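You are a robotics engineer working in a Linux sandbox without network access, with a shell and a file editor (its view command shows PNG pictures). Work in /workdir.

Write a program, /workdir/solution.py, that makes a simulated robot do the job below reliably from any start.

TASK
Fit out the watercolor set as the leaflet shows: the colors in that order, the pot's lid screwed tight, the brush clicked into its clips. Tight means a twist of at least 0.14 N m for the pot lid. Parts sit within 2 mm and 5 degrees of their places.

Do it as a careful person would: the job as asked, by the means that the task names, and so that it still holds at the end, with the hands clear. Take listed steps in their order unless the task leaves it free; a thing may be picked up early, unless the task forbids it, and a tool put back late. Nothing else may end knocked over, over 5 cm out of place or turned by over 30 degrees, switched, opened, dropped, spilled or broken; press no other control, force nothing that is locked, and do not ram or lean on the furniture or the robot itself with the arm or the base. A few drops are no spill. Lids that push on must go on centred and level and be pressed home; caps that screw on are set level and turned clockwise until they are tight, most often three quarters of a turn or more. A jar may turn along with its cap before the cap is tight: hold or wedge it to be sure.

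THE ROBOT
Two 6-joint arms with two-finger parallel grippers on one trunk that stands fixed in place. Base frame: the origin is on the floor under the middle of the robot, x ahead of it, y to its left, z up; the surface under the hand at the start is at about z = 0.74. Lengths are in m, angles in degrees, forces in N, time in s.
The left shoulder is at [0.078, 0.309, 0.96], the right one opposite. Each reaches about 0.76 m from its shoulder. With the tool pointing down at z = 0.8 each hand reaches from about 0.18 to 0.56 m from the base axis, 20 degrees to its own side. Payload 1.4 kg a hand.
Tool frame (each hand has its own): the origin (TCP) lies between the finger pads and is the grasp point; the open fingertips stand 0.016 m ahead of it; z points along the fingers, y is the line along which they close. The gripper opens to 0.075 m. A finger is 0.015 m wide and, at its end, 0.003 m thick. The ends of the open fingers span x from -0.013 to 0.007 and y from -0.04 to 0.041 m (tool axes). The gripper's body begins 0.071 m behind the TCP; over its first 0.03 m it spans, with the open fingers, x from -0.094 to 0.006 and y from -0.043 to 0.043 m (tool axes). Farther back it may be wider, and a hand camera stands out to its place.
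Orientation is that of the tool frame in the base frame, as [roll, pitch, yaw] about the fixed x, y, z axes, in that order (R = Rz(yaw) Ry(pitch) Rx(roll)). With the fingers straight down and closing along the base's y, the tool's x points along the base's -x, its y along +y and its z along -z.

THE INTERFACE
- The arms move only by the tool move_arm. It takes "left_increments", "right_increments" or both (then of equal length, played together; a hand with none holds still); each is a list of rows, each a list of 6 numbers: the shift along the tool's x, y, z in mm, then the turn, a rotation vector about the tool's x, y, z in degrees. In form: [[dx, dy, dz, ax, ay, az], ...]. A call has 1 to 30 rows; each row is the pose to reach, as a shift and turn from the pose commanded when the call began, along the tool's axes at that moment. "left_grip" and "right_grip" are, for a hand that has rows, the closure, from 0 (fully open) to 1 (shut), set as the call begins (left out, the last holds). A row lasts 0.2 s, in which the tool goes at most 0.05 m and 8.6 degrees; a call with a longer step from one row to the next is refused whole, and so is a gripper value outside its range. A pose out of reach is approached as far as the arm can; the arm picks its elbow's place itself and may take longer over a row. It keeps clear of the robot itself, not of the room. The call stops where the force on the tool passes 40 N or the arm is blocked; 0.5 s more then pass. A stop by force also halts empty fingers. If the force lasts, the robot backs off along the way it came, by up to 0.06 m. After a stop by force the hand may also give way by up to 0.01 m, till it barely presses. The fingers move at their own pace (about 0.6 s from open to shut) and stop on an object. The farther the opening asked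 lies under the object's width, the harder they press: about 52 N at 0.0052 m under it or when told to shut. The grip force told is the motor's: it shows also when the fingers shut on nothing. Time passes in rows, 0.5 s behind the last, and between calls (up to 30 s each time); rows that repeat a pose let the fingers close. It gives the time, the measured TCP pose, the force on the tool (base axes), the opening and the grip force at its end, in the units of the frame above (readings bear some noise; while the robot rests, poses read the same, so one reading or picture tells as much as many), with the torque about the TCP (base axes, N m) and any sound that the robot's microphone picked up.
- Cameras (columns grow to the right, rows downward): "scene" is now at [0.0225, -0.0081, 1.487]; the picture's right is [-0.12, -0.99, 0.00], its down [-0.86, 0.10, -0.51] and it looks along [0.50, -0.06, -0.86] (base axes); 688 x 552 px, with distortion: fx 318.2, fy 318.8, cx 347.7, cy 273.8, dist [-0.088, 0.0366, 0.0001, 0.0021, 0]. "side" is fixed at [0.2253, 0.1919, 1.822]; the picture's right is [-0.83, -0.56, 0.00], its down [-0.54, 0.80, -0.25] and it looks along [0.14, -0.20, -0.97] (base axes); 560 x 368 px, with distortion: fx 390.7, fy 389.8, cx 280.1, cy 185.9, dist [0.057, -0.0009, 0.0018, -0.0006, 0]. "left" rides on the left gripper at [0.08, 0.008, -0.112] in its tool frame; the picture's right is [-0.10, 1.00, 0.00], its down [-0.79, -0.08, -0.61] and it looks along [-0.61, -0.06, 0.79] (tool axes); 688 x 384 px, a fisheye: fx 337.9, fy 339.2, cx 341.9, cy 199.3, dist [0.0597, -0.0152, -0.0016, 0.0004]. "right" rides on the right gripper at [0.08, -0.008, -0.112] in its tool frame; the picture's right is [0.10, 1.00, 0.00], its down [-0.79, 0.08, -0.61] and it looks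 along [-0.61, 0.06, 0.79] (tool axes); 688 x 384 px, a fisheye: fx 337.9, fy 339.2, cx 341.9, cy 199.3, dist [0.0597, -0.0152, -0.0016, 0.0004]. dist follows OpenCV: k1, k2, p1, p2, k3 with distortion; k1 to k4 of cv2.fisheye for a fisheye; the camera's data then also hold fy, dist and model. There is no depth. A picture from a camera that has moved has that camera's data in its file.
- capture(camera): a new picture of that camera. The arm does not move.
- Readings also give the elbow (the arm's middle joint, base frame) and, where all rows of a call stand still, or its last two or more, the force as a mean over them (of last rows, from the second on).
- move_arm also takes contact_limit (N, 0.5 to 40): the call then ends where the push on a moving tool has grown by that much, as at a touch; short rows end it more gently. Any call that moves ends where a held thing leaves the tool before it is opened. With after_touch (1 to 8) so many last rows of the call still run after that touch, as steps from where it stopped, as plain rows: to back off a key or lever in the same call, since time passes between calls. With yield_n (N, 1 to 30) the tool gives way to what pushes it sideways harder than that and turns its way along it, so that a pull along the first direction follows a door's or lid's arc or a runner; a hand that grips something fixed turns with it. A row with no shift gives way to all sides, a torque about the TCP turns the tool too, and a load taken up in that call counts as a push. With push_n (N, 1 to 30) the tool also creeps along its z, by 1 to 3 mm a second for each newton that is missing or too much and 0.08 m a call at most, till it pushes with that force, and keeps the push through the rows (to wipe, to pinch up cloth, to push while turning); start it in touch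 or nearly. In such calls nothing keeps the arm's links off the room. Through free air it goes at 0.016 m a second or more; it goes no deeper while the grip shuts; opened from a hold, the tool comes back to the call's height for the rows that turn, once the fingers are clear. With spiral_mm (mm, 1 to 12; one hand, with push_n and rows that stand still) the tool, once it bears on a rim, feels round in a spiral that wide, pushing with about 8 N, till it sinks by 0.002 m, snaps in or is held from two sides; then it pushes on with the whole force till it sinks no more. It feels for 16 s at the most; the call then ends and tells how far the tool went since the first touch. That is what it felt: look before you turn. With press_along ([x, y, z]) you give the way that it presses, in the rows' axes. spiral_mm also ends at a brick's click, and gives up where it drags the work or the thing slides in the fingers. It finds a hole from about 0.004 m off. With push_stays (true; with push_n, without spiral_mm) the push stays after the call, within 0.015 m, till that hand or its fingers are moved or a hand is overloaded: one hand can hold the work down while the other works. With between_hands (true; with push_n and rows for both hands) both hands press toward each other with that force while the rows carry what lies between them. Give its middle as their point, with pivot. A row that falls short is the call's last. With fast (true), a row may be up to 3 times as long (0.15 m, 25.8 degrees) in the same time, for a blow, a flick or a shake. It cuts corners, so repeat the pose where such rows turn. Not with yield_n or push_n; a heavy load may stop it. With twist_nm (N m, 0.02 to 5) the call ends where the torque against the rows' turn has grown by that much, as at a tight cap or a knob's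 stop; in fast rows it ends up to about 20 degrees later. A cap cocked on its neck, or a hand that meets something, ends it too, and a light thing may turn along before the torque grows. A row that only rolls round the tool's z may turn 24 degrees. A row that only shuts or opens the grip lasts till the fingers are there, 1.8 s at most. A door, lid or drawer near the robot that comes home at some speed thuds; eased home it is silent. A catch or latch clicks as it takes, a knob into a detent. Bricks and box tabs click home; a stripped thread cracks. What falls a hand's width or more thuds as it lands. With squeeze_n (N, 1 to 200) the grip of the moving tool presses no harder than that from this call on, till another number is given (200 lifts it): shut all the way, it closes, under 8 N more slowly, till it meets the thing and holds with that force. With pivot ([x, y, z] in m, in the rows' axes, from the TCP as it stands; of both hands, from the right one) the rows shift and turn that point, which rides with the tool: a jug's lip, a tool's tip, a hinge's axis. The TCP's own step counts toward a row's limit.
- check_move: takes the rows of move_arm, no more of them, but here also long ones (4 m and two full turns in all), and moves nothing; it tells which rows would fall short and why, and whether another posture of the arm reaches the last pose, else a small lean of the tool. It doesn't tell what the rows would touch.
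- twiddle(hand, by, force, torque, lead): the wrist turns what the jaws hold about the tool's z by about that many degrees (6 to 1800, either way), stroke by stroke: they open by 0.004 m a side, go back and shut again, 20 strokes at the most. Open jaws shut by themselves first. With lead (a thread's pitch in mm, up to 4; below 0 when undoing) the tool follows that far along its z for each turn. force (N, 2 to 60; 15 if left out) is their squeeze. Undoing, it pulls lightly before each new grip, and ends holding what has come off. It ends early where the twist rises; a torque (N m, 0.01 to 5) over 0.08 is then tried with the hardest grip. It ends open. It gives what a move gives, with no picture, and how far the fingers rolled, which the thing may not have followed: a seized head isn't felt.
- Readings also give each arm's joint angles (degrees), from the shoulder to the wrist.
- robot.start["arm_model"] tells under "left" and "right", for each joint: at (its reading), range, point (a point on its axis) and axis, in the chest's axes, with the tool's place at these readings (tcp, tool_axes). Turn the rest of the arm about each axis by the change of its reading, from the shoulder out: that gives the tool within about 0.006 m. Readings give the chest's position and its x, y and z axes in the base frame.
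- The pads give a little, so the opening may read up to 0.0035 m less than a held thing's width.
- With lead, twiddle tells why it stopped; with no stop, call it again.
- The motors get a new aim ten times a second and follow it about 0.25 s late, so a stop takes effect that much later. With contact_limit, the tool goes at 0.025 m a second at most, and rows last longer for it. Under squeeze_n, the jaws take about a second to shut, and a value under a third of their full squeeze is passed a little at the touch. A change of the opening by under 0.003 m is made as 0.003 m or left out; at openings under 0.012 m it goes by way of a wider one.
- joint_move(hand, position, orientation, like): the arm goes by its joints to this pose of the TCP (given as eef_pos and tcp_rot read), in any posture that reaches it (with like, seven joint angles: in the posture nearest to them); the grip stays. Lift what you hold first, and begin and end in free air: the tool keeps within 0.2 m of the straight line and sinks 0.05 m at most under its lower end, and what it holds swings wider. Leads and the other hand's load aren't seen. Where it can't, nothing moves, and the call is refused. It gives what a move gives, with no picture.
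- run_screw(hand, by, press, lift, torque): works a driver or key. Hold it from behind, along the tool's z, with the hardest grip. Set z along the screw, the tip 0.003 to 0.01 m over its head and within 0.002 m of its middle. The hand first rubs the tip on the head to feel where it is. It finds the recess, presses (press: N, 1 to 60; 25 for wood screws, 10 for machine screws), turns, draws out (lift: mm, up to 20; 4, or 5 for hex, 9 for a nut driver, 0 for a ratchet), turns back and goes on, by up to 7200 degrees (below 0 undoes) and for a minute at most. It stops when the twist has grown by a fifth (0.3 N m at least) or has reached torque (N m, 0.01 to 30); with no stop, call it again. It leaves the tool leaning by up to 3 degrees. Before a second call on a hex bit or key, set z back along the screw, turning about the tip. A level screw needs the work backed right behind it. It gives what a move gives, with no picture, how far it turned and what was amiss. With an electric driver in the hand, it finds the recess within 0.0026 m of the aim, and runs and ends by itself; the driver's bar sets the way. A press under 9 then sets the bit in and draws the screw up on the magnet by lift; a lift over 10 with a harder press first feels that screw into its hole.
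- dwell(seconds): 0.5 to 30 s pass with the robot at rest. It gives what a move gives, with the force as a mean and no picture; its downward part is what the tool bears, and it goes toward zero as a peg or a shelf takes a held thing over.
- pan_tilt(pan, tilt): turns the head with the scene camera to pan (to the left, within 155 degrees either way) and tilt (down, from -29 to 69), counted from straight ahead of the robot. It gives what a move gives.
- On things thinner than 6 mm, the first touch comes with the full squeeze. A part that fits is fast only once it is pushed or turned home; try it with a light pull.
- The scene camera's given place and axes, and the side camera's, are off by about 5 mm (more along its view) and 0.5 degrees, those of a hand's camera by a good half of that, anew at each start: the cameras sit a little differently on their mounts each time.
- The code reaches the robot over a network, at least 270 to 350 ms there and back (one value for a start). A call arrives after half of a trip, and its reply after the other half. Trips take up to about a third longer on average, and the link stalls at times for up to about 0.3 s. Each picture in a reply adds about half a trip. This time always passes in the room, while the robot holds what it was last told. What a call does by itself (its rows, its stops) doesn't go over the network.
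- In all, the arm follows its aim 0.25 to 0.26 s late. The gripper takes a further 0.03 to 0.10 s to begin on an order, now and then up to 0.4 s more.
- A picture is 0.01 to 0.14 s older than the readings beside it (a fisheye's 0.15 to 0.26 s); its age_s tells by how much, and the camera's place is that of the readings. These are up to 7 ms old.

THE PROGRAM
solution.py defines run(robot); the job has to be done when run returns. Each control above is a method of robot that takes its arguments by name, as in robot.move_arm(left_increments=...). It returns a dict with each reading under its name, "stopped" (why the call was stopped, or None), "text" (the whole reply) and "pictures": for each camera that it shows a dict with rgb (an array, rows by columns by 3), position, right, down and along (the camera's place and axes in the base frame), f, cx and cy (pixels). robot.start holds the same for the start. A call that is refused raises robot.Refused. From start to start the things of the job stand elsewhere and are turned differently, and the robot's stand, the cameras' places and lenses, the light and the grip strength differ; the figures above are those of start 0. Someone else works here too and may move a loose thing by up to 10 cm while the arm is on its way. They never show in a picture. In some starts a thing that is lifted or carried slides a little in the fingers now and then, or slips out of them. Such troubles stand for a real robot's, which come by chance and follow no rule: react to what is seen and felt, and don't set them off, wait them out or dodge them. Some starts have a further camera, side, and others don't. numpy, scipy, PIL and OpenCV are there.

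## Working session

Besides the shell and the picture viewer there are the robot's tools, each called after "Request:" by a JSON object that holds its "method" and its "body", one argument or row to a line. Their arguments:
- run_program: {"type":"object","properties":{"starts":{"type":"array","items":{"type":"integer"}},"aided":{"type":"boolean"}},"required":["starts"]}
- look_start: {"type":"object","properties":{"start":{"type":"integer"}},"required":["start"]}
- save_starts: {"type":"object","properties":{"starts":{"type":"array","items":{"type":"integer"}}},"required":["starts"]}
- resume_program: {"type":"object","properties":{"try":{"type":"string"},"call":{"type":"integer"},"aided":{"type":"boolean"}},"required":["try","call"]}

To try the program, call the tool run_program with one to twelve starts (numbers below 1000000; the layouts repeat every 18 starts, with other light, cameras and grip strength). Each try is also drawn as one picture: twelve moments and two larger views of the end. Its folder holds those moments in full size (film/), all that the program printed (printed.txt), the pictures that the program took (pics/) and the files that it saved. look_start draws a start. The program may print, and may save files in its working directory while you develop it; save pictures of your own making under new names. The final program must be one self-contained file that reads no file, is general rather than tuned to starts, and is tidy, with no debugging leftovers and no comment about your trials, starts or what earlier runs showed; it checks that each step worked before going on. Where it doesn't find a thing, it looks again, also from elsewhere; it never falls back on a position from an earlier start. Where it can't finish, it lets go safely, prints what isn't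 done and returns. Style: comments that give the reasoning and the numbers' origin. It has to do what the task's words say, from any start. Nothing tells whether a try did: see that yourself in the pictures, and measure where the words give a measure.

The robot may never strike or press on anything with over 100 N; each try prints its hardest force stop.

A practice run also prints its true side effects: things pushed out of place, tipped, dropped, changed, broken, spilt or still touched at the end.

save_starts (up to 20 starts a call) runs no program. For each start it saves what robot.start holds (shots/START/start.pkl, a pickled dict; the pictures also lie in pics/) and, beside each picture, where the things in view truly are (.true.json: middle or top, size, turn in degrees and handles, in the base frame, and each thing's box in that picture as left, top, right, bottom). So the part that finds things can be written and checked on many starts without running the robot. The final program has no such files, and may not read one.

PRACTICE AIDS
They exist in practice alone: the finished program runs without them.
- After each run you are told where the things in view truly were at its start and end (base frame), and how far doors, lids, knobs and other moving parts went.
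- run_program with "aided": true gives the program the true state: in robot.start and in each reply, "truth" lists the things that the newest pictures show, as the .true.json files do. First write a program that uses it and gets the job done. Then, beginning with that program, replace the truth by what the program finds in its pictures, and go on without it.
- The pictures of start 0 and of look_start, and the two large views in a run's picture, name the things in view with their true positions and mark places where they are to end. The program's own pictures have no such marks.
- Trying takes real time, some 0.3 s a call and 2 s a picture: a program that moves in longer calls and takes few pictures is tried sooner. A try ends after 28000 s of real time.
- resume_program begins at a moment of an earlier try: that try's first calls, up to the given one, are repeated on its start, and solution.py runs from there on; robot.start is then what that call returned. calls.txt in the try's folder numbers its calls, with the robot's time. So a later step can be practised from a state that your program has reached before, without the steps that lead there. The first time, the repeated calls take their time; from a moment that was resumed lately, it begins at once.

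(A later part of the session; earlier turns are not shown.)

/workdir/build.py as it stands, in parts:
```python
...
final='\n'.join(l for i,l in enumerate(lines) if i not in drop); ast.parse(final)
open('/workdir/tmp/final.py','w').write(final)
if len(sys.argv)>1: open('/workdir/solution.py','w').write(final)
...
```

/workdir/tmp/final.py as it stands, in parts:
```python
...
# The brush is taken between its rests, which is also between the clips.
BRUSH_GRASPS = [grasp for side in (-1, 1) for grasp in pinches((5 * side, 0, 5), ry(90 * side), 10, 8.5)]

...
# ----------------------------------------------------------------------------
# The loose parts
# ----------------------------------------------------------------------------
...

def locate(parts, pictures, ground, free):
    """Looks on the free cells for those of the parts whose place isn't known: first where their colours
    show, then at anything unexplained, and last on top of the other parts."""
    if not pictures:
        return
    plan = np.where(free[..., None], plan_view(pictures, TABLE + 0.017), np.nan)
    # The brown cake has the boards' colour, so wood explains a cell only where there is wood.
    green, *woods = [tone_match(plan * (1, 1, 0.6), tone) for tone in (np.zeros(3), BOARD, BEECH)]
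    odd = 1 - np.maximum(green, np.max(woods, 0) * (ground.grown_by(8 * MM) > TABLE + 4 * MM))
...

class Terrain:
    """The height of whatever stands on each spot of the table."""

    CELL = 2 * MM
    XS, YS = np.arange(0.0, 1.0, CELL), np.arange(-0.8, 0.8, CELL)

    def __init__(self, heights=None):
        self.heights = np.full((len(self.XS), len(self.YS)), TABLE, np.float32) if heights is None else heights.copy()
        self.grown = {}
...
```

```bash
cd /workdir && sed -n 1,700p tmp/final.py | head -c 29500
```

```text
"""Fits out the watercolor set as its leaflet shows: racks, warm cakes, cool cakes, pot, lid, dish, brush.

The seats leave under a millimetre a side, while the fingers lie several millimetres and degrees from
where they are read. So everything is done relative to what the hand cameras show:

1. The head's camera finds the block. Each arm is calibrated against it and then looks its side of the
   table over. Parts are found by their colours and placed by fitting their edges.
2. A part is looked at once more just before it is taken, and again between the fingers. Where no single
   grasp suits both its place and its seat, it is set down and taken anew on the way.
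3. It enters its seat tilted, corner first, so that the seat's own walls guide it. A close look from two
   sides then tells whether it is home; if not, it is taken and set again.
4. The lid is run down on the block and tightened between both hands, by the twist that the wrist feels.
   The brush is pressed till its clips are heard to snap.

Lengths are in metres unless marked as mm, and poses are 4 x 4 matrices in the robot's base frame.
"""

from copy import copy
from functools import cached_property, lru_cache

import cv2
import numpy as np
from scipy.optimize import least_squares
from scipy.spatial import ConvexHull
from scipy.spatial.transform import Rotation

inv = np.linalg.inv
rad = np.radians
MM = 0.001
TABLE = 0.74                # the table's height; the calibration makes it exact
UP = np.array([0.0, 0.0, 1.0])
SIDE = {"left": 1, "right": -1}


class Trouble(Exception):
    """A step didn't work out. The hand is safe; the caller may look again and retry."""


# A fit or a search that has nothing to work on ends in one of numpy's errors, and is retried likewise.
SETBACKS = (Trouble, ValueError, IndexError)


# ----------------------------------------------------------------------------
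# Rigid motions, as 4 x 4 matrices
# ----------------------------------------------------------------------------

def pose(rotation=None, position=(0, 0, 0)):
    T = np.eye(4)
    if rotation is not None:
        T[:3, :3] = rotation
    T[:3, 3] = position
    return T


def shift(x, y=None, z=None):
    return pose(None, x if y is None else (x, y, z))


def shifts(offsets):
    T = np.tile(np.eye(4), np.shape(offsets)[:-1] + (1, 1))
    T[..., :3, 3] = offsets
    return T


def turn(axis, angle):
    """Turn about a coordinate axis (0, 1, 2) by an angle or an array of angles (radians)."""
    angle = np.asarray(angle, float)
    T = np.zeros(angle.shape + (4, 4))
    i, j = (axis + 1) % 3, (axis + 2) % 3
    T[..., axis, axis] = T[..., 3, 3] = 1
    T[..., i, i] = T[..., j, j] = np.cos(angle)
    T[..., j, i] = np.sin(angle)
    T[..., i, j] = -np.sin(angle)
    return T


def rx(degrees):
    return turn(0, rad(degrees))


def ry(degrees):
    return turn(1, rad(degrees))


def rz(degrees):
    return turn(2, rad(degrees))


def from_twist(v):
    """A pose from a shift and a rotation vector (or many from many)."""
    T = shifts(v[..., :3])
    T[..., :3, :3] = Rotation.from_rotvec(v[..., 3:]).as_matrix()
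    return T


def to_twist(T):
    return np.concatenate([T[..., :3, 3], Rotation.from_matrix(T[..., :3, :3]).as_rotvec()], -1)


def adjoint(T):
    """Carries twists from a frame at T into the frame that T is given in."""
    R = T[:3, :3]
    return np.block([[R, np.cross(np.eye(3), T[:3, 3]) @ R], [np.zeros((3, 3)), R]])


def apply(T, points):
    return np.asarray(points) @ np.swapaxes(T[..., :3, :3], -1, -2) + T[..., None, :3, 3].reshape(
        T.shape[:-2] + (1,) * (np.ndim(points) > 1) + (3,))


def unit(v):
    return v / (np.linalg.norm(v, axis=-1, keepdims=True) + 1e-12)


def about(point, T):
    """The motion T, taken about a point in place of the origin."""
    return shift(point) @ T @ shift(-np.asarray(point))


def heading(v):
    return np.degrees(np.arctan2(v[..., 1], v[..., 0]))


def angle_between(a, b):
    return np.degrees(np.arccos(np.clip(np.sum(unit(a) * unit(b), -1), -1, 1)))


def aligning(a, b):
    """The least turn that takes the direction a to b."""
    return from_twist(np.r_[0, 0, 0, unit(np.cross(a, b)) * rad(angle_between(a, np.asarray(b)))])


def raised(T, height):
    return shift(0, 0, height) @ T


def sigmas(shift_mm, turn_deg):
    """Six standard deviations of a pose, from one or three of each kind."""
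    return np.r_[np.broadcast_to(shift_mm, 3) * MM, rad(np.broadcast_to(turn_deg, 3))]


DOWN = pose(np.diag([-1.0, 1.0, -1.0]))     # fingers down, camera on the -x side


def hand_pose(position, yaw, pitch=0.0, roll=0.0):
    """Fingers down, then leaning by pitch toward the heading yaw, then rolled about their axis."""
    return shift(position) @ rz(yaw) @ ry(-pitch) @ DOWN @ rz(roll)


# ----------------------------------------------------------------------------
# Pictures
# ----------------------------------------------------------------------------

class Picture:
    """A picture with its lens. `T` is the best estimate of the camera's pose."""

    def __init__(self, data):
        self.rgb = np.asarray(data["rgb"])[:, :, :3]
        self.height, self.width = self.rgb.shape[:2]
        u, _, v = np.linalg.svd(np.array([data["right"], data["down"], data["along"]], float).T)
        self.T = pose(u @ v, data["position"])
        self.K = np.array([[data["f"], 0, data["cx"]], [0, data.get("fy", data["f"]), data["cy"]], [0, 0, 1]], float)
        self.fisheye = data.get("model") == "fisheye"
        self.dist = np.array(data.get("dist", [0.0] * 5), float)
        self.green = np.zeros(3)    # the table's tones in this camera
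        self.robot = []             # (pose in the camera's frame, Solid) of the fingers
        self.border = np.zeros((self.height, self.width), np.uint8)     # 1 where the gripper's body shows

    def pixels(self, points):
        """Pixels of points given in the camera's frame."""
        x, y, z = points[..., 0], points[..., 1], points[..., 2]
        k = self.dist
        if self.fisheye:
            r = np.hypot(x, y) + 1e-12
            theta = np.arctan2(r, z)
            t = np.minimum(theta * theta, 3.0)
            gain = theta * (1 + t * (k[0] + t * (k[1] + t * (k[2] + t * k[3])))) / r
            a, b = gain * x, gain * y
        else:
            z = np.maximum(z, 0.01)
            x, y = x / z, y / z
            t = np.minimum(x * x + y * y, 3.0)
            gain = 1 + t * (k[0] + t * (k[1] + t * k[4]))
            a = gain * x + 2 * k[2] * x * y + k[3] * (t + 2 * x * x)
            b = gain * y + 2 * k[3] * x * y + k[2] * (t + 2 * y * y)
        return np.stack([self.K[0, 0] * a + self.K[0, 2], self.K[1, 1] * b + self.K[1, 2]], -1)

    def project(self, points):
        """Pixels of points given in the base frame."""
        return self.pixels(apply(inv(self.T), points))

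    def shows(self, pixels, margin=3):
        u, v = np.round(pixels[..., 0]).astype(int), np.round(pixels[..., 1]).astype(int)
        inside = (u >= margin) & (u < self.width - margin) & (v >= margin) & (v < self.height - margin)
        return inside & (self.border[np.clip(v, 0, self.height - 1), np.clip(u, 0, self.width - 1)] == 0)

    def worth(self, spots, T=None):
        """How well a hand's camera (where it was, or at T) shows each spot: 1 from 0.25 m straight above."""
        T = self.T if T is None else T
        pixels = self.pixels(apply(inv(T), spots))
        sight = T[:3, 3] - spots
        distance = np.linalg.norm(sight, axis=-1)
        in_view = self.shows(pixels, 20) & (sample(self.open_view, pixels) > 0.5)
        return in_view * sight[:, 2] / distance * 0.25 / np.maximum(distance, 0.2)

    @cached_property
    def open_view(self):
        """1 at the pixels that don't show the gripper."""
        mask = self.border.copy()
        for T, solid in self.robot:
            self.cover(apply(T, solid.outline), mask, grow=3)
        return (mask == 0).astype(np.uint8)

    @property
    @lru_cache(8)       # a survey has 30 pictures, but only a few are worked on at a time
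    def smooth(self):
        return cv2.GaussianBlur(self.rgb.astype(np.float32), (0, 0), 0.6)

    def tones_at(self, pixels):
        return tones(sample(self.smooth, pixels)) - self.green

    @property
    @lru_cache(8)
    def grain(self):
        """Edge strength (0 to 1) times the cosine and sine of twice its direction, for each pixel."""
        light = np.log(cv2.GaussianBlur(self.smooth, (0, 0), 0.8) + 15)
        gx, gy = (cv2.Sobel(light, cv2.CV_32F, dx, 1 - dx) / 8 for dx in (1, 0))
        xx, yy, xy = (gx * gx).sum(2), (gy * gy).sum(2), (gx * gy).sum(2)
        return np.dstack([xx - yy, 2 * xy]) / (xx + yy + 0.05 ** 2)[..., None]

    def cover(self, points, mask, grow=0):
        """Marks the convex hull of points (camera's frame) in a mask."""
        hull = cv2.convexHull(np.round(np.clip(self.pixels(points), -2000, 2000) * 8).astype(np.int32))
        cv2.fillConvexPoly(mask, hull, 1, shift=3)
        if grow:
            cv2.polylines(mask, [hull], True, 1, 2 * grow, shift=3)
        return mask


def tones(rgb):
    """Log red over green, log green over blue and log lightness. Shadows hardly change the first two."""
    light = np.log(np.maximum(rgb, 0) + 3.0)
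    return np.stack([light[..., 0] - light[..., 1], light[..., 1] - light[..., 2], light.mean(-1)], -1)


def sample(image, pixels, method=cv2.INTER_LINEAR):
    """The image's values at pixels (any shape, last axis u, v)."""
    flat = pixels.reshape(-1, 2).astype(np.float32)
    count = len(flat)
    grid = np.resize(flat, (count // 512 + 1, 512, 2))      # remap wants a 2-D map of modest size
    values = cv2.remap(image, grid, None, method, borderMode=cv2.BORDER_REPLICATE)
    return values.reshape(-1, *image.shape[2:])[:count].reshape(pixels.shape[:-1] + image.shape[2:])


# ----------------------------------------------------------------------------
# Shapes: the edges that a camera sees, and the solids that hide and obstruct
# ----------------------------------------------------------------------------

class Solid:
    """The convex hull of some corners."""

    def __init__(self, corners):
        self.corners = np.asarray(corners, float)
        hull = ConvexHull(self.corners)
        self.planes = np.unique(hull.equations.round(6), axis=0)
        ends = self.corners[hull.simplices]
        steps = np.linspace(0, 1, 4)[:, None, None, None]
        self.outline = (ends + steps * (np.roll(ends, 1, 1) - ends)).reshape(-1, 3)

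    def distance(self, points):
        """How far points lie outside the solid's farthest face; below 0 within it."""
        return (points @ self.planes[:, :3].T + self.planes[:, 3]).max(-1)

    def hides(self, eye, points, margin):
        """Does the line of sight pass through the solid, grown by margin, before it gets to the point?"""
        at_eye = eye @ self.planes[:, :3].T + self.planes[:, 3] - margin
        at_point = points @ self.planes[:, :3].T + self.planes[:, 3] - margin
        fall = at_eye - at_point
        crossing = at_eye / np.where(np.abs(fall) < 1e-9, 1e-9, fall)
        enter = np.where(fall > -1e-9, crossing, 0).max(-1)
        leave = np.where(fall <= -1e-9, crossing, 1).min(-1)
        return enter < leave


def box(x, y, z):
    """A box from three ranges in mm."""
    return Solid(np.array([(a, b, c) for a in x for b in y for c in z]) * MM)


def drum(*rings):
    """A round solid about z from (radius, z) pairs in mm."""
    a = np.arange(16) * np.pi / 8
    return Solid(np.vstack([np.c_[r * np.cos(a), r * np.sin(a), 0 * a + z] for r, z in rings]) * MM)


class Shape:
    """A thing's model. Edges are sampled as points, each with its direction and its two faces."""

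    OPEN = (0, 0, 0, 1, 1, 0)

    def __init__(self, *solids):
        self.solids = list(solids)
        self.screens = []           # solids that hide some of the thing's own edges
        self.samples = []
        self.cones = []
        self.guests = 0             # how many of the last edge points are those of things that lie on it

    def edge(self, points, along, wings, normals, kind, window=OPEN):
        """wings reach from the edge across each face. kind is 1 for a ridge, -1 for a groove and 0 for
        a soft bend, seen only in outline. An edge in a hollow is seen through window: its middle,
        half sizes and whether it is round."""
        columns = [points, along, *wings, *normals, [kind], window]
        self.samples.append(np.hstack([np.broadcast_to(c, (len(points), np.shape(c)[-1])) for c in columns]))

    def sweep(self, profile, kinds, half=None, centre=(0, 0), step=2.5):
        """Carries a profile of (outward, z) pairs round an axis, or round a rectangle of the given half
        sizes (all mm). The profile runs up the outside, inward over the top and down into any hollow.
        kinds has a sign for each of its bends: ^ ridge, v groove or change of colour, ~ soft, . unseen."""
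        profile, centre = np.array(profile, float), np.r_[centre, 0.0]
        runs = unit(np.diff(profile, axis=0))
        for i, kind in enumerate(kinds, 1):
            if kind == ".":
                continue
            r, z = profile[i]
            base, out = self.ring(r, half, step)
            window = self.OPEN
            rim = np.flatnonzero(profile[:i, 1] == profile[:i, 1].max())[-1]
            if z < profile[rim, 1] - 0.5:
                size = profile[rim, 0] + np.array(half or (0, 0))
                window = np.r_[np.r_[centre + UP * profile[rim, 1], size] * MM, half is None]
            wings = [(out * dr + UP * dz) * MM for dr, dz in profile[[i - 1, i + 1]] - profile[i]]
            normals = [out * dz - UP * dr for dr, dz in runs[i - 1:i + 1]]
            self.edge((centre + base + UP * z) * MM, np.cross(UP, out), wings, normals, "v~^".index(kind) - 1, window)
        for (r0, z0), (r1, z1) in zip(profile, profile[1:]):
            if z1 - z0 < 4:
                continue
            share = (np.arange(int((z1 - z0) / step) + 1) + 0.5) / (int((z1 - z0) / step) + 1)
            r, z = r0 + share * (r1 - r0), z0 + share * (z1 - z0)
            if half is None:
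                for side in (-1, 1):
                    self.cones += [(a * MM, b * MM, (r1 - r0) / (z1 - z0), side) for a, b in zip(r, z)]
                continue
            for sx, sy in ((1, 1), (1, -1), (-1, 1), (-1, -1)):
                self.edge((centre + np.c_[sx * (half[0] + r), sy * (half[1] + r), z]) * MM, UP,
                          [(0, -2 * sy * half[1] * MM, 0), (-2 * sx * half[0] * MM, 0, 0)],
                          [(sx, 0, 0), (0, sy, 0)], 1)
        return self

    @staticmethod
    def ring(r, half, step):
        """Points round a circle or a rectangle, and the outward direction at each."""
        if half is None:
            a = np.linspace(0, 2 * np.pi, max(8, int(2 * np.pi * r / step)), endpoint=False)
            out = np.c_[np.cos(a), np.sin(a), 0 * a]
            return out * r, out
        points, outs = [], []
        for axis, sign in ((0, 1), (1, 1), (0, -1), (1, -1)):
            out, reach = np.eye(3)[axis] * sign, half[1 - axis] + r - 1.5
            places = np.linspace(-reach, reach, int(2 * reach / step) + 1)
            points.append(out * (half[axis] + r) + places[:, None] * np.cross(UP, out))
            outs.append(np.tile(out, (len(places), 1)))
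        return np.vstack(points), np.vstack(outs)

    def bearing(self, things):
        """The shape with the uppermost edges of other shapes, at their poses, added to its own."""
        whole = Shape(*self.solids)
        whole.screens, whole.samples = self.screens, list(self.samples)
        for T, shape in things:
            top = shape.table[shape.table[:, 2] > shape.table[:, 2].max() - 0.1 * MM][::2]
            turned = (top[:, :18].reshape(-1, 6, 3) @ T[:3, :3].T).reshape(-1, 18)
            turned[:, :3] += T[:3, 3]
            whole.samples.append(np.hstack([turned, top[:, 18:]]))
            whole.guests += len(top)
        return whole

    @cached_property
    def table(self):
        return np.vstack(self.samples)

    def edges(self, eye, stride=1):
        """The edge points, their directions and whether each shows from the eye (or from each of many)."""
        table = self.table[::stride]
        points, along, kind, window = table[:, 0:3], table[:, 3:6], table[:, 18], table[:, 19:]
        sight = eye[..., None, :] - points
        first, second = ((sight * table[:, k:k + 3]).sum(-1) > 0 for k in (12, 15))
        shown = np.where(kind > 0, first | second, np.where(kind < 0, first & second, first != second))
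        rise = (window[:, 2] - points[:, 2]) / np.maximum(sight[..., 2], 1e-6)
        through = np.abs(points[:, :2] + rise[..., None] * sight[..., :2] - window[:, :2]) / window[:, 3:5]
        shown &= (window[:, 2] == 0) | (np.where(window[:, 5] > 0, np.hypot(*np.moveaxis(through, -1, 0)),
                                                 through.max(-1)) < 0.96)
        points, along = np.broadcast_to(points, sight.shape), np.broadcast_to(along, sight.shape)
        if self.cones:
            # A cone's outline lies where the line of sight grazes it.
            r, z, slope, side = np.array(self.cones)[::stride].T
            x, y, height = (eye[..., k, None] for k in range(3))
            cosine = (r + slope * (height - z)) / (np.hypot(x, y) + 1e-9)
            a = np.arctan2(y, x) + side * np.arccos(np.clip(cosine, -1, 1))
            points = np.concatenate([points, np.stack([r * np.cos(a), r * np.sin(a), z + 0 * a], -1)], -2)
            along = np.concatenate([along, unit(np.stack([slope * np.cos(a), slope * np.sin(a), 1 + 0 * a], -1))], -2)
            shown = np.concatenate([shown, np.abs(cosine) < 0.8], -1)
        return points, along, shown


# ----------------------------------------------------------------------------
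# Fitting shapes to pictures
# ----------------------------------------------------------------------------

def edge_pixels(picture, T, points, along):
    """The pixels of edge points of a thing at T (camera's frame), and the edge's normal at each."""
    pixels = picture.pixels(apply(T, points))
    way = unit(picture.pixels(apply(T, points + 0.1 * MM * along)) - pixels)
    return pixels, np.stack([-way[..., 1], way[..., 0]], -1)


def likeness(shape, poses, picture, blur=1.0, stride=2):
    """For each of many poses, how well the picture's edges run along the shape's (-1 to 1)."""
    grain = cv2.GaussianBlur(picture.grain, (0, 0), blur) * picture.open_view[..., None]
    scores = []
    for batch in np.array_split(inv(picture.T) @ poses, len(poses) // 500 + 1):
        points, along, shown = shape.edges(inv(batch)[:, :3, 3], stride)
        pixels, normal = edge_pixels(picture, batch, points, along)
        found = sample(grain, pixels) * picture.shows(pixels)[..., None]
        match = found[..., 0] * (2 * normal[..., 0] ** 2 - 1) + found[..., 1] * 2 * normal[..., 0] * normal[..., 1]
        scores.append((match * shown).sum(-1) / (shown.sum(-1) + 1))
    return np.concatenate(scores)


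def find_edges(shape, T, picture, radius, screens):
    """Looks across each visible edge of a thing at T for the picture's edge, within radius pixels.
    Returns the edge points, the pixels found, the normals there, the contrasts and the weights."""
    seen = inv(picture.T) @ T
    eye = inv(seen)[:3, 3]
    points, along, shown = shape.edges(eye)
    pixels, normal = edge_pixels(picture, seen, points, along)
    shown = shown & picture.shows(pixels)

    # An edge beside a face that shows only 1 to 3 pixels wide blurs into its neighbour.
    weight = np.ones(len(points))
    table, count = shape.table, len(shape.table)
    for wing, face in ((6, 12), (9, 15)):
        across = picture.pixels(apply(seen, table[:, :3] + table[:, wing:wing + 3])) - pixels[:count]
        width = np.abs((across * normal[:count]).sum(-1))
        facing = ((eye - table[:, :3]) * table[:, face:face + 3]).sum(-1) > 0
        weight[:count][facing & (width > 0.8) & (width < 2.8) & (table[:, 18] != 0)] = 0.25

    # The places of things that lie on the shape are known less well, and they aren't to hide their own edges.
    guest = np.arange(len(points)) >= len(points) - shape.guests
    weight[guest] *= 0.5
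    probes = points + guest[:, None] * 2 * MM * UP

    others = [(inv(seen) @ where, solid) for where, solid in picture.robot]
    others += [(inv(T) @ where, solid) for where, solid in screens] + [(np.eye(4), s) for s in shape.screens]
    for where, solid in others:
        back = inv(where)
        shown[shown] = ~solid.hides(apply(back, eye), apply(back, probes[shown]), 0.8 * MM)
    points, pixels, normal, weight = points[shown], pixels[shown], normal[shown], weight[shown]
    if not len(points):
        return points, pixels, normal, weight, weight

    steps = np.arange(-radius - 1, radius + 1.1, 0.5)
    beside = np.array([-1.5, 0, 1.5])[:, None, None, None] * (normal[:, None, ::-1] * [1, -1])
    profile = sample(picture.smooth, pixels[:, None] + steps[:, None] * normal[:, None] + beside,
                     cv2.INTER_CUBIC).mean(0)
    contrast = np.linalg.norm(profile[:, :-2] - profile[:, 2:], axis=-1) / (profile.mean((1, 2))[:, None] + 10)
    steps = steps[1:-1]
    peak = np.pad((contrast[:, 1:-1] >= contrast[:, :-2]) & (contrast[:, 1:-1] > contrast[:, 2:]), ((0, 0), (1, 1)))
    best = np.clip((peak * np.sqrt(contrast) * np.exp(-0.5 * (steps / (0.7 * radius)) ** 2)).argmax(1), 1, len(steps) - 2)
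    rows = np.arange(len(best))
    before, top, after = (contrast[rows, best + k] for k in (-1, 0, 1))
    offset = steps[best] + np.clip(0.25 * (before - after) / np.minimum(before - 2 * top + after, -1e-9), -0.5, 0.5)
    return points, pixels + offset[:, None] * normal, normal, top * peak[rows, best], weight


STEADY = sigmas(0.01, 0.01)


class Fit:
    """Fits a shape's pose to its edges in several pictures.

    prior is a pose and its information matrix (for twists in the thing's frame). Each picture's
    camera may be off by wobble; the pose that results is the one that suits the last picture.
    support is the share of visible edge points that have an edge within a pixel, seen their number."""

    def __init__(self, shape, T, pictures, prior, radii=(5, 3, 2, 2), screens=(), wobble=sigmas(0.7, 0.15)):
        count = len(pictures)
        slack = np.zeros((count, 6))
        for radius in radii:
            found = [find_edges(shape, T @ from_twist(s), p, radius, screens) for p, s in zip(pictures, slack)]
            for _ in range(3):
                A = np.diag(np.r_[np.zeros(6), np.tile(wobble ** -2.0, count)])
                A[:6, :6] = prior[1]
                b = -A @ np.r_[to_twist(inv(prior[0]) @ T), slack.ravel()]
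                self.hits = []
                for i, (picture, (points, pixels, normal, contrast, weight)) in enumerate(zip(pictures, found)):
                    seen = inv(picture.T) @ T @ from_twist(slack[i])
                    nudged = apply(seen, points + 0.01 * MM * np.r_[[np.zeros(3)], np.eye(3)][:, None])
                    miss = ((picture.pixels(nudged) - pixels) * normal).sum(-1)
                    slope = (miss[1:] - miss[0]).T / (0.01 * MM)
                    J, miss = np.c_[slope, np.cross(points, slope)], miss[0]
                    # Neighbouring points share their errors, hence the generous 0.8 pixels.
                    clear = np.clip(contrast / 0.08 - 0.3, 0, 1)
                    w = weight * clear / (1 + (miss / max(0.4, radius / 4)) ** 2) / 0.8 ** 2
                    for one in (0, 6 + 6 * i):
                        b[one:one + 6] -= J.T @ (w * miss)
                        for other in (0, 6 + 6 * i):
                            A[one:one + 6, other:other + 6] += J.T @ (w[:, None] * J)
                    self.hits.append((weight @ (clear * np.exp(-0.5 * (miss / 0.7) ** 2)), weight.sum()))
                step = np.linalg.solve(A, b)
                T, slack = T @ from_twist(step[:6]), slack + step[6:].reshape(-1, 6)
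        self.T = T @ from_twist(slack[-1])
        last = np.c_[np.eye(6), np.zeros((6, 6 * count - 6)), np.eye(6)]
        self.spread = last @ inv(A) @ last.T
        good, self.seen = np.sum(self.hits, 0)
        self.support = good / (self.seen + 5)
        self.last_support = self.hits[-1][0] / (self.hits[-1][1] + 3)


def loosely(T, shift_mm=30, turn_deg=30):
    """A prior round a pose."""
    return T, np.diag(sigmas(shift_mm, turn_deg) ** -2.0)


def grid(*axes):
    """Every combination of the values of the axes, one to a row."""
    return np.stack(np.meshgrid(*axes, indexing="ij"), -1).reshape(-1, len(axes))


# ----------------------------------------------------------------------------
# The things of the job and the gripper, as measured in the hand cameras' pictures (mm)
# ----------------------------------------------------------------------------

POCKETS = ((-37.8, 43.9), (-37.8, -16.1))
POT_RECESS, DISH_RECESS = (66.0, 43.9), (66.0, -20.0)
CELLS, WALLS = (-37.4, -12.5, 12.5, 37.4), (-25.0, 0.0, 25.0)
CLIPS = ((-28.0, -64.0), (36.0, -64.0))
BRUSH_PLACE = (10.0, -64.0, 29.0)   # the middle of its handle; the leaflet shows the bristles toward -x
BLOCK_TOP, BLOCK_FLOOR, RACK_FLOOR = 16.5, 12.3, 8.3
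LID_SET, LID_DOWN, PITCH = 40.5, 35.5, 3.0      # the lid's edge over the pot's foot, and the thread's pitch


def block_shape():
    clips = [box((x - 4, x + 4), (y - 8.3, y + 8.3), (BLOCK_TOP, 29.5)) for x, y in CLIPS]
    shape = Shape(box((-105, 105), (-80, 80), (0, BLOCK_TOP)), *clips)
    shape.screens = clips
    shape.sweep([(-9, 1.5), (0, 1.5), (0, BLOCK_TOP), (-9, BLOCK_TOP)], "^^", (105, 80), step=4)
    hollow = np.array([(9, BLOCK_TOP), (0, BLOCK_TOP), (0, BLOCK_FLOOR), (-9, BLOCK_FLOOR)])
    for centre in POCKETS:
        shape.sweep(hollow, "^v", (53.7, 19.75), centre, step=4)
    shape.sweep(hollow + (19.8, 0), "^v", None, POT_RECESS, step=4)
    return shape.sweep(hollow + (21.9, 0), "^v", None, DISH_RECESS, step=4)


def rack_shape():
    shape = Shape(box((-53, 53), (-19, 19), (0, 13)))
    shape.sweep([(-5, 0.4), (0, 0.4), (0, 12.9), (-3, 12.9)], "^^", (52.6, 18.8), step=3)
    for x in CELLS:
        shape.sweep([(4, 12.9), (0, 12.9), (0, RACK_FLOOR), (-8, RACK_FLOOR)], "^v", (10.65, 15.9), (x, 0), step=3)
    return shape


# The edges are bevelled, so they show about 0.5 mm inside the solids.
BLOCK, RACK = block_shape(), rack_shape()
CAKE = Shape(box((-9.5, 9.5), (-15, 15), (0, 14))).sweep(
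    [(-5, 0.5), (0, 0.5), (0, 8), (-0.66, 13.3), (-8, 13.3)], "^v^", (9.45, 14.85), step=2)
CAKE_CORE = box((-6, 6), (-15, 15), (0, 14))        # what is in the way of fingers that go between cakes
POT = Shape(drum((19, 0), (19, 46))).sweep(
    [(0, 0), (17.6, 0), (19.05, 2), (19.05, 35), (17.5, 36), (17.5, 45.8), (14.25, 45.8), (14.25, 4)], "^~..^^")
LID = Shape(drum((21.5, 0), (21.5, 13))).sweep([(10, 0.5), (21.5, 0.5), (21.2, 12.4), (0, 12.4)], "^^")
# The jar is the pot with its lid screwed down.
JAR = Shape(drum((19, 0), (19, LID_DOWN)), drum((21.5, LID_DOWN), (21.5, LID_DOWN + 13)))
JAR.sweep([(0, 0), (17.6, 0), (19.05, 2), (19.05, LID_DOWN - 3)], "~~")
JAR.sweep(np.array([(10, 0.5), (21.5, 0.5), (21.2, 12.4), (0, 12.4)]) + (0, LID_DOWN), "^^")
JAR.screens = [drum((17, 2), (17, LID_DOWN)), drum((19.5, LID_DOWN + 2), (19.5, LID_DOWN + 11))]
DISH = Shape(drum((21, 0), (24, 19))).sweep(
    [(10, 0.7), (20.5, 0.7), (22.6, 13.7), (24, 18.1), (22.25, 18.1), (18.1, 3.1), (0, 3.1)], "^.^^v")
# The brush's z runs along it, from the middle of the handle toward the bristles.
BRUSH = Shape(drum((5, -50), (5, 50), (3.5, 80), (1, 89))).sweep(
    [(0, -50.3), (3, -50.3), (5, -47), (5, 50), (3.4, 69), (3.6, 74), (0.5, 89), (0, 89)], "~~vv..", step=1.8)
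BRUSH.sweep([(0, -50), (3.8, -50), (4.5, -47)], "^", step=0.7)      # its end tells where it is lengthwise
# It comes on two rests, which hold it this high over the table.
RESTS, RESTS_TOP = [box((-1, 1), (-9, 9), (z - 5, z + 5)) for z in (-28, 36)], 16

# A finger's sections in the hand's frame: z, x of its back, thickness. Its front is at x = 7.
FINGER = np.array([(15.85, -4.2, 2.75), (0, -18.1, 5.6), (-10.84, -24.6, 7.5), (-25, -34, 13.4), (-62, -80, 26)])


def finger_solids(side):
    def section(z, back, thickness):
        return [(x, side * y, z) for x in (7, back) for y in (0, thickness)]

    return [Solid(np.array(section(*a) + section(*b)) * MM) for a, b in zip(FINGER[[0, 2]], FINGER[[2, 4]])]


FINGER_SOLIDS = {side: finger_solids(side) for side in (-1, 1)}


def finger_shape(opening):
    """The outlines of both fingers near their tips, as the hand's camera sees them."""
    shape = Shape()
    for side in (-1, 1):
        z, back, thickness = FINGER[:4].T
        lines = [np.c_[0 * z + 7, side * (opening / MM / 2 + thickness), z]]
        if opening > 0.05:
            lines.append(np.c_[back, 0 * z + side * opening / MM / 2, z])
        for line in lines:
            for a, b in zip(line, line[1:]):
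                points = a + np.linspace(0.12, 0.88, 8)[:, None] * (b - a)
                shape.edge(points * MM, unit(b - a), [UP, UP], [-UP, -UP], 1)
        tip = np.tile((7, side * (opening / MM / 2 + 0.7), z[0]), (3, 1))
        shape.edge(tip * MM, (0, 1, 0), [UP, UP], [-UP, -UP], 1)
    return shape


class Grasp:
    """A way to hold a part: the hand's pose in the part's frame, the width between the pads, how far
    down the part they reach, how far the fin
```

```bash
cd /workdir && a=$(grep -n "^def block_in_scene" tmp/final.py | cut -d: -f1); python - <<'E'
s=open('/workdir/tmp/final.py').read()
i=s.index('BRUSH_GRASPS = ')
j=s.index('# The loose parts')
print(s[i:j])
i=s.index('def locate(')
i=s.index('# -----',i)
j=s.index('class Terrain')
print(s[i:j])
E
```

```text
BRUSH_GRASPS = [grasp for side in (-1, 1) for grasp in pinches((5 * side, 0, 5), ry(90 * side), 10, 8.5)]


# ----------------------------------------------------------------------------
# Finding things
# ----------------------------------------------------------------------------

def best_poses(poses, scores, count, apart=8 * MM):
    """The best few poses that differ from one another."""
    chosen = []
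    for i in np.argsort(-scores)[:400]:
        if all(np.linalg.norm(to_twist(inv(T) @ poses[i]) * [1, 1, 1, 0.02, 0.02, 0.02]) > apart for T in chosen):
            chosen.append(poses[i])
        if len(chosen) == count:
            break
    return chosen


def lying_flat(T, slide_mm=30, spin_deg=30):
    """A prior for a thing that lies flat at the height of T."""
    return T, np.diag(sigmas((slide_mm, slide_mm, 0.3), (0.1, 0.1, spin_deg)) ** -2.0)


def block_gap(one, other):
    """How far the block's corners lie apart in two poses."""
    return np.abs(apply(one - other, BLOCK.solids[0].corners)).max()


def block_in_scene(picture, refuted=()):
    """The block's pose from the head's picture, or None: a light wooden rectangle on the green table.
    Poses that a closer look has refuted come last."""
    cell = 5 * MM
    xs, ys = np.arange(0.12, 0.9, cell), np.arange(-0.5, 0.5, cell)
    plan = tones(sample(picture.smooth, picture.project(grid(xs, ys, [TABLE + BLOCK_TOP * MM])))).reshape(len(xs), -1, 3)
    plan = plan - np.median(plan[plan[..., 0] < np.percentile(plan[..., 0], 25)], 0)
    wood = ((plan[..., 0] > 0.2) & (plan[..., 1] > 0)) * (1 + np.clip(plan[..., 2], -0.6, 0.6))
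    offsets = grid(np.arange(-32, 33) * cell, np.arange(-32, 33) * cell, [0])
    yaws, maps = np.arange(0, 180, 5), []
    for yaw in yaws:
        beyond = (np.abs(apply(rz(-yaw), offsets)[:, :2]) - (0.105, 0.08)).max(1).reshape(65, 65)
        ring = (beyond > 0) & (beyond < 0.02)
        maps.append(cv2.filter2D(wood, -1, (beyond <= 0) / (beyond <= 0).sum() - ring / ring.sum()))
    best, fits = np.max(maps, 0), []
    for _ in range(3):
        i, j = np.unravel_index(best.argmax(), best.shape)
        rough = shift(xs[i], ys[j], TABLE) @ rz(yaws[np.argmax(np.array(maps)[:, i, j])])
        for T in (rough, rough @ rz(180)):
            fit = Fit(BLOCK, T, [picture], lying_flat(T), (4, 3, 2, 2), wobble=STEADY)
            # A board's edges and grain may fit as well as the block's own, but a board is larger and darker.
            fit.merit = fit.support + best[i, j] / 2 - sum(block_gap(fit.T, other) < 8 * MM for other in refuted)
            fits.append(fit)
        best[max(i - 16, 0):i + 16, max(j - 16, 0):j + 16] = -1
    fit = max(fits, key=lambda f: f.merit)
    return fit if fit.support > 0.2 else None


def block_in_view(picture, T, doubt, screens=(), shape=BLOCK):
    """Fits the block, thought to be at T, in a hand's picture whose direction is off by up to doubt degrees."""
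    turns = rad(grid(*(np.arange(-doubt, doubt + 0.1, step) for step in (1, 1, 2))))
    poses = picture.T @ np.array([from_twist(np.r_[0, 0, 0, v]) for v in turns]) @ inv(picture.T) @ T
    fits = [Fit(shape, guess, [picture], loosely(guess, 20, 4), (10, 7, 5, 3, 2, 2), screens, STEADY)
            for guess in best_poses(poses, likeness(shape, poses, picture, blur=3, stride=3), 3)]
    return max(fits, key=lambda f: f.support)


def lens_from_fingers(lens, views):
    """The camera's pose in the hand's frame, from (picture, opening) pairs that show empty fingers."""
    poses = shifts(grid(*[np.arange(-6, 6.1, 1.0) * MM] * 3))
    pictures = [copy(picture) for picture, _ in views]
    for picture in pictures:
        picture.T, picture.robot, picture.open_view = lens, [], 1 - picture.border.astype(np.float32)
    shapes = [finger_shape(opening) for _, opening in views]
    T = poses[np.argmax(sum(likeness(s, poses, p, blur=1.5, stride=1) for s, p in zip(shapes, pictures)))]
    start, information = np.eye(4), np.diag(sigmas(2.5, 0.2) ** -2.0)
    for shape, picture in zip(shapes, pictures):
        fit = Fit(shape, T, [picture], (start, information), (3, 2, 2), wobble=sigmas(0.1, 0.01))
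        T = start = fit.T
        information = inv(fit.spread)
    return inv(T) @ lens


# ----------------------------------------------------------------------------

# ----------------------------------------------------------------------------
# Kinematics: a turning base, three parallel hinges, a wrist yaw and a roll
# ----------------------------------------------------------------------------

class Kinematics:
    """The arm as its motors reckon it. Angles are radians; arrays of poses or angles are fine."""

    MIDDLE = rad([0, 0, 90, 0, 90, 0])      # upper arm upright, forearm and tool straight ahead

    def __init__(self, model, chest):
        moving = [0, 1, 3, 4, 5, 6]         # the third joint of the readings is a dummy
        at = rad(np.array(model["at"])[moving])
        # Toward the stretched elbow (14 degrees) the joints' friction alone reads as the 40 N that stop
        # a move. So the elbow's end is put at 32 degrees, which costs 6 mm of reach.
        low, high = np.array(model["range"])[moving].T
        self.low = rad(np.maximum(low, [-95, -60, 32, -88, 12, -118]))
        self.high = rad(np.minimum(high, [95, 118, 168, 88, 168, 118]))
        points, axes = np.array(model["point"])[moving] + chest, unit(np.array(model["axis"])[moving])
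        # Carry the joints to the middle posture, where the links' measures can be read off.
        T = np.eye(4)
        for i in range(6):
            point, axis = points[i].copy(), axes[i].copy()
            points[i], axes[i] = apply(T, point), T[:3, :3] @ axis
            T = T @ about(point, from_twist(np.r_[0, 0, 0, axis * (self.MIDDLE[i] - at[i])]))
        tcp = apply(T, np.array(model["tcp"]) + chest)
        self.sign = np.sign([axes[0, 2], axes[1, 1], axes[2, 1], axes[3, 1], axes[4, 2], axes[5, 0]])
        self.foot = np.array([points[0, 0], points[1:5, 1].mean(), points[1, 2]])
        self.shoulder = points[1, 0] - points[0, 0]
        self.upper = points[2, 2] - points[1, 2]
        self.fore = (points[3] - points[2]) * [1, 0, 1]
        self.wrist = points[4, 0] - points[3, 0]
        self.tool = shift(tcp[0] - points[4, 0], 0, tcp[2] - points[5, 2]) @ ry(90)

    def frames(self, q):
        """The frames of the six joints, then of the tool."""
        a = np.moveaxis((np.asarray(q) - self.MIDDLE) * self.sign, -1, 0)
        links = (self.foot, (self.shoulder, 0, 0), (0, 0, self.upper), self.fore, (self.wrist, 0, 0), (0, 0, 0))
        T, out = np.eye(4), []
        for link, axis, angle in zip(links, (2, 1, 1, 1, 2, 0), a):
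            T = T @ shift(link) @ turn(axis, angle)
            out.append(T)
        return out + [T @ self.tool]

    def forward(self, q):
        return self.frames(q)[-1]

    def jacobian(self, q):
        F = self.frames(q)
        axes = np.array([T[:3, axis] for T, axis in zip(F, (2, 1, 1, 1, 2, 0))]) * self.sign[:, None]
        levers = F[-1][:3, 3] - np.array([T[:3, 3] for T in F[:6]])
        return np.vstack([np.cross(axes, levers).T, axes.T])

    def inverse(self, T):
        """Joint angles with the elbow up; NaN where the pose is out of reach."""
        W = T @ inv(self.tool)
        w = W[..., :3, 3] - self.foot
        base = np.arctan2(w[..., 1], w[..., 0])
        R = turn(2, -base) @ W
        pitch = np.arctan2(-R[..., 2, 0], R[..., 0, 0])
        yaw = np.arcsin(np.clip(R[..., 1, 0], -1, 1))
        R = turn(2, -yaw) @ turn(1, -pitch) @ R
        roll = np.arctan2(R[..., 2, 1], R[..., 1, 1])
        x = np.hypot(w[..., 0], w[..., 1]) - self.shoulder - self.wrist * np.cos(pitch)
        z = w[..., 2] + self.wrist * np.sin(pitch)
        fore, crank = np.linalg.norm(self.fore), np.arctan2(self.fore[0], self.fore[2])
        cosine = (x * x + z * z - self.upper ** 2 - fore ** 2) / (2 * self.upper * fore)
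        bend = np.arccos(np.where(np.abs(cosine) <= 1, cosine, np.nan))
        lift = np.arctan2(x, z) - np.arctan2(fore * np.sin(bend), self.upper + fore * np.cos(bend))
        elbow = bend - crank
        return np.stack([base, lift, elbow, pitch - lift - elbow, yaw, roll], -1) * self.sign + self.MIDDLE

    def room(self, q):
        """Degrees to the nearest end of a joint."""
        return np.nan_to_num(np.degrees(np.minimum(q - self.low, self.high - q).min(-1)), nan=-99.0)


# ----------------------------------------------------------------------------
# An arm: where it truly is, and how to get it somewhere in spite of soft joints
# ----------------------------------------------------------------------------

class Arm:
    """Poses given to an arm are true poses of the hand (the frame of its fingers) in the base frame.
    q is what the joints read, aim what they were last told."""

    # Measured on the joints, in degrees: how far they trail their aim through friction, how far the
    # link trails the motor through play, and how far it bends for each N m of its own weight.
    FRICTION = rad([0.2, 0.85, 0.5, 0.55, 0.55, 0.42])
    PLAY = rad([0.15, 0.03, 0, 0, 0.06, 0.04])
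    BENDING = rad([0, 0, 0, 0.5, 0.7, 0])
    # The joints' stiffness in N m a radian: the force readings over how far the joints trail.
    STIFFNESS = np.array([80, 80, 80, 20, 10, 10])
    # How far off the arm's foot, its joints' zeros and the fingers' seat may be.
    DOUBT = np.r_[sigmas((15, 10, 4), (0.3, 0.4, 1.0)), rad([0.5, 0.4, 0.5, 2.5, 2.5, 2.5]), sigmas((0.6, 0.5, 1.2), 0.15)]
    # Under its own weight the whole arm leans back and the shoulder gives.
    USUAL = np.r_[0, 0, -2 * MM, rad([0, -0.7, 0]), rad([0, 0.7, 0, 0, 0, 0]), -1.4 * MM, 0, -1.8 * MM, 0, 0, 0]

    def __init__(self, robot, name):
        self.robot, self.name, self.side = robot, name, SIDE[name]
        self.kin = Kinematics(robot.start["arm_model"][name], np.array(robot.start["chest position"]))
        # The camera's pose in the hand's frame, as the robot's data give it until the fingers are seen.
        u, _, v = np.linalg.svd([[-0.0977 * self.side, -0.787, -0.6092],
                                 [0.9952, -0.0772 * self.side, -0.0599 * self.side], [0, -0.6121, 0.7907]])
        self.lens = pose(u @ v, (0.08, 0.008 * self.side, -0.1123))
        self.errors = self.USUAL
        self.way = np.zeros(6)      # the direction in which each joint last moved
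        self.q = None
        self.snapped = False        # whether a snap has been heard
        self.note(robot.start)
        self.aim = self.q
        self.lag = np.array([self.FRICTION, self.FRICTION])     # as last seen, turning back and forth
        self.run = np.zeros(6)      # how far each joint has been driven since it last turned round
        self.green = np.zeros(3)    # the table's tones in its camera
        self.picture = None
        self.astray = False         # after a stop the robot picks an aim of its own

    # -- where the hand is

    def note(self, reply):
        R = Rotation.from_euler("xyz", reply[self.name + "_tcp_rot"], degrees=True).as_matrix()
        q = self.kin.inverse(pose(R, reply[self.name + "_eef_pos"]))
        if np.isnan(q).any():
            q = rad(np.delete(reply[self.name + "_joint angles"], 2))
        if self.q is not None:
            self.way = np.clip(self.way + (q - self.q) / rad(0.15), -1, 1)
        self.q, self.opening, self.clock = q, reply[self.name + "_opening"], reply["clock"]
        self.snapped |= any(sound in str(reply.get("heard")) for sound in ("snap", "click"))

    def flex(self, q, way, errors):
        """What the links' true angles have over the readings."""
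        frames = self.kin.frames(q)
        weight = apply(frames[-1], (-0.044, 0, -0.1))        # the gripper's kilogram
        torque = np.zeros(np.shape(q))
        for joint, axis in ((3, 1), (4, 2)):
            lever = weight - frames[joint][..., :3, 3] + 0.4 * (frames[4] - frames[joint])[..., :3, 3]
            torque[..., joint] = (np.cross(lever, -9.81 * UP) * frames[joint][..., :3, axis]).sum(-1)
        return errors[6:12] - self.PLAY * way + self.BENDING * torque * self.kin.sign

    def hand_at(self, q, way=0, errors=None):
        errors = self.errors if errors is None else errors
        foot = about(self.kin.foot, from_twist(errors[:6]))
        return foot @ self.kin.forward(q + self.flex(q, way, errors)) @ from_twist(errors[12:])

    @property
    def hand(self):
        return self.hand_at(self.q, self.way)

    def joints_for(self, hand):
        """The readings at which the hand is at a pose (or at each of many); NaN if out of reach."""
        foot = about(self.kin.foot, from_twist(self.errors[:6]))
        links = self.kin.inverse(inv(foot) @ hand @ inv(from_twist(self.errors[12:])))
        return links - self.flex(links - self.errors[6:12], 0, self.errors)

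    def calibrate(self, sightings):
        """Fits the errors to (readings, ways, camera's pose, its covariance) from several postures.
        Returns what is left of each, in standard deviations."""
        q, way, seen, spread = (np.array(column) for column in zip(*sightings))
        whiten = np.linalg.cholesky(inv(2 * spread + np.diag(sigmas(0.45, 0.1) ** 2)))

        def left_over(x):
            twists = [to_twist(T) for T in inv(seen) @ self.hand_at(q, way, self.USUAL + x * self.DOUBT) @ self.lens]
            return np.einsum("nij,ni->nj", whiten, twists)

        x = least_squares(lambda x: np.r_[left_over(x).ravel(), x], np.zeros(18), loss="soft_l1", f_scale=2).x
        self.errors = self.USUAL + x * self.DOUBT
        return np.sqrt((left_over(x) ** 2).mean(1))

    def look(self):
        """A picture from the hand's camera. It is up to 0.26 s old, so the arm must have come to rest."""
        self.picture = Picture(self.robot.capture(camera=self.name)["pictures"][self.name])
        self.picture.T, self.picture.green = self.hand @ self.lens, self.green
        self.picture.border[292:, 150:540] = 1
        return self.view(self.opening)

    def view(self, opening):
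        """The last picture, with the fingers reckoned at an opening."""
        picture = copy(self.picture)
        picture.robot = [(inv(self.lens) @ shift(0, side * opening / 2, 0), solid)
                         for side, solids in FINGER_SOLIDS.items() for solid in solids]
        return picture

    # -- moving

    def paced(self, aims):
        """The aims, with more between them wherever a step is too long for a row. Near the stretched elbow
        the hand trails the readings by up to 45 mm, and for a second, unless shoulder and elbow turn slowly."""
        rows = [self.aim]
        for aim in aims:
            step = to_twist(inv(self.kin.forward(rows[-1])) @ self.kin.forward(aim))
            limit = np.interp(min(aim[2], rows[-1][2]), rad([30, 45, 60]), rad([1.6, 4, 8]))
            count = max(np.linalg.norm(step[:3]) / 0.045, np.linalg.norm(step[3:]) / rad(8),
                        np.abs(aim - rows[-1])[1:3].max() / limit)
            rows += list(np.linspace(rows[-1], aim, int(count) + 2)[1:])
        stretched = np.min(rows, 0)[2] < rad(48) and np.ptp(rows, axis=0).max() > rad(2)
        return np.array(rows[1:] + rows[-1:] * (3 if stretched else 0))

    def send(self, aims, opening=None, **options):
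        """Plays joint aims as rows. Rows count from the last aim, so that is tracked here."""
        aims = self.paced(aims)
        for part in np.array_split(aims, (len(aims) - 1) // 20 + 1):
            steps = inv(self.kin.forward(self.aim)) @ self.kin.forward(part)
            options[self.name + "_increments"] = [(to_twist(T) / sigmas(1, 1)).tolist() for T in steps]
            if opening is not None:
                options[self.name + "_grip"] = float(np.clip(1 - opening / 0.075, 0, 1))
            try:
                reply = self.robot.move_arm(**options)
            except self.robot.Refused as refusal:
                raise Trouble(str(refusal)) from None
            self.aim = part[-1]
            self.note(reply)
            if reply["stopped"] or any("out of reach" in key for key in reply):
                self.aim, self.astray = self.q, True
                raise Trouble("the %s arm was stopped: %s" % (self.name, reply["stopped"] or "out of reach"))
        return reply

    def rows(self, aims, pace=1.0):
        """Fills a path of joint aims out to rows of at most pace times 35 mm and 7 degrees, of the
        tool or of any joint, which start and end gently."""
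        corners = np.vstack([self.aim, aims])
        places = np.linspace(0, len(corners) - 1, 12 * len(corners))
        fine = np.stack([np.interp(places, np.arange(len(corners)), column) for column in corners.T], 1)
        T = self.kin.forward(fine)
        steps = np.array([to_twist(step) for step in inv(T[:-1]) @ T[1:]])
        turns = np.maximum(np.linalg.norm(steps[:, 3:], axis=1), np.abs(np.diff(fine, axis=0)).max(1))
        effort = np.maximum(np.linalg.norm(steps[:, :3], axis=1) / 0.035, turns / rad(7))
        effort = np.r_[0, np.cumsum(np.maximum(effort, 1e-6))] / pace
        count = int(np.ceil(effort[-1] + 1.5))
        speed = np.minimum(1, 0.35 * np.minimum(np.arange(1, count + 1), np.arange(count, 0, -1)))
        speed = speed if speed.sum() >= effort[-1] else np.r_[speed[:count // 2], 1, speed[count // 2:]]
        marks = np.cumsum(speed) / speed.sum() * effort[-1]
        return np.stack([np.interp(marks, effort, column) for column in fine.T], 1)

    def leads(self, path):
        """Aims that bring the joints along a path: each runs ahead by its friction."""
        aims, last, lead = [], self.q, self.aim - self.q
        self.run = np.zeros(6)
        for q in path:
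            gap = np.where(np.abs(q - last) > rad(0.07), q - last, 0)
            self.run = np.where(gap * self.run < 0, 0, self.run) + gap
            lead = np.where(gap > 0, self.lag[1], np.where(gap < 0, -self.lag[0], lead))
            last = last + gap
            aims.append(last + lead)
        return np.array(aims)

    def learn(self, trust):
        """Notes, after a move through free air, how far the joints that had a run-up trail their aim."""
        for row, way in enumerate((-1, 1)):
            trail = np.clip(way * (self.aim - self.q), -self.FRICTION, 2.5 * self.FRICTION)
            self.lag[row] += trust * (way * self.run > rad(0.5)) * (trail - self.lag[row])

    def swing(self, path, **options):
        """Along a path of joint angles, through free air."""
        rows = self.rows(self.leads(path))
        self.send(np.vstack([rows, rows[-1]]), **options)
        self.learn(0.35)

    def press(self, poses, force):
        """Through the poses, bearing down with a force: the aim lies beyond by what the joints give."""
        path = self.joints_for(np.array(poses))
        aims = [q + self.kin.jacobian(q).T @ np.r_[-force * UP, 0, 0, 0] / self.STIFFNESS for q in path]
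        self.send(self.rows(aims, 0.5))

    def follow(self, path):
        """Row by row along a path of the links' angles, which trail the motors' by the play."""
        ways = [self.way]
        for gap in np.diff(np.vstack([self.q - self.PLAY * self.way, path]), axis=0):
            ways.append(np.where(np.abs(gap) > rad(0.03), np.sign(gap), ways[-1]))
        aims = self.leads(path + self.PLAY * ways[1:])
        self.send(np.vstack([aims, aims[-1]]))

    def glide(self, *poses, step=6 * MM):
        """In straight lines through the poses, by about a step to a row."""
        line = [self.hand]
        for target in poses:
            twist = to_twist(inv(line[-1]) @ target)
            count = int(np.hypot(np.linalg.norm(twist[:3]), 0.05 * np.linalg.norm(twist[3:])) / step) + 1
            line += list(line[-1] @ from_twist(np.arange(1, count + 1)[:, None] / count * twist))
        path = self.joints_for(np.array(line[1:]))
        if self.kin.room(path).min() < min(-5, self.kin.room(self.q) - 1):
            raise Trouble("that is out of the %s arm's reach" % self.name)
        self.follow(path)

    def lift(self, height, way=UP):
        """Draws the hand off, which must always be possible: at the end of a joint it leans as it goes."""
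        goal, ends = shift(way * height) @ self.hand, (self.kin.low, self.kin.high)
        q = least_squares(lambda q: to_twist(inv(goal) @ self.hand_at(q)) / sigmas(1, 1),
                          np.clip(self.q, *ends), bounds=ends).x
        self.follow(np.linspace(self.q, q, int(height / (4 * MM)) + 2)[1:])

    def settle(self, target, way, sideways, lengthways):
        """Comes to a pose from the direction `way`. The joints stick and then jump by half a degree, so a
        miss can't be made up from rest: the hand backs off and comes again, knowing how they trail."""
        for _ in range(4):
            self.glide(shift(way * 0.014) @ target, target, step=5 * MM)
            self.learn(0.9)
            miss = (self.hand - target)[:3, 3]
            if np.linalg.norm(miss - way * (miss @ way)) < sideways and abs(miss @ way) < lengthways:
                break

    def grip(self, opening, **options):
        """Moves the fingers. Their jolt would set off a joint that still strains toward its aim, so
        first the aim is taken back to the middle of the band in which friction holds the joints."""
        self.send([self.q + (self.lag[1] - self.lag[0]) / 2])
        self.send([self.aim], opening, **options)

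    def restart(self, q):
        """Goes to a posture by the robot's own joint move, which makes the aim known for certain."""
        T = self.kin.forward(q)
        angles = Rotation.from_matrix(T[:3, :3]).as_euler("xyz", degrees=True)
        try:
            self.note(self.robot.joint_move(hand=self.name, position=T[:3, 3].tolist(), orientation=angles.tolist()))
            self.aim = q
        except self.robot.Refused:
            pass                    # nothing has moved, and the aim is as it was
        self.astray = False


# ----------------------------------------------------------------------------
# What is in the way
# ----------------------------------------------------------------------------

TALLEST = 0.06      # the pot on a board, and 6 mm to spare


def hand_points(opening, side):
    """Points on the fingertips, and points on the rest of the gripper and its camera."""
    tips, body = [], []
    for z in (15.85, 13, 10, 6, 2, -3, -9, -16, -25, -37, -50, -62):
        back, thickness = (np.interp(-z, -FINGER[:, 0], FINGER[:, k]) for k in (1, 2))
        half = opening / MM / 2 + np.array([0, thickness])
        across = np.linspace(back, 7, 5 if z > -20 else 7)
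        (tips if z > -20 else body).append(grid(across, np.r_[half, -half], [z]))
    body.append(grid([-94], np.r_[half, -half], [-55]))     # the fingers' roots, as they meet a flat top
    body.append(grid(np.linspace(-94, 6, 7), np.linspace(-56, 56, 8), [-71, -101]))
    body.append(grid([-80, -44, -8], [-36, 0, 36], [-135, -170]))
    body.append(np.array([88, 8 * side, -122]) + apply(ry(-37.7), grid(*[[-14, 0, 14]] * 3)))
    body.append(grid([20, 40, 60], [0], [-125]))
    return np.vstack(tips) * MM, np.vstack(body) * MM


def least(measure, poses, points):
    """For each pose, the least that a measure comes to at the points it carries. In batches, to spare memory."""
    return np.concatenate([measure(apply(batch, points)).min(-1) for batch in np.array_split(poses, len(poses) // 300 + 1)])
```

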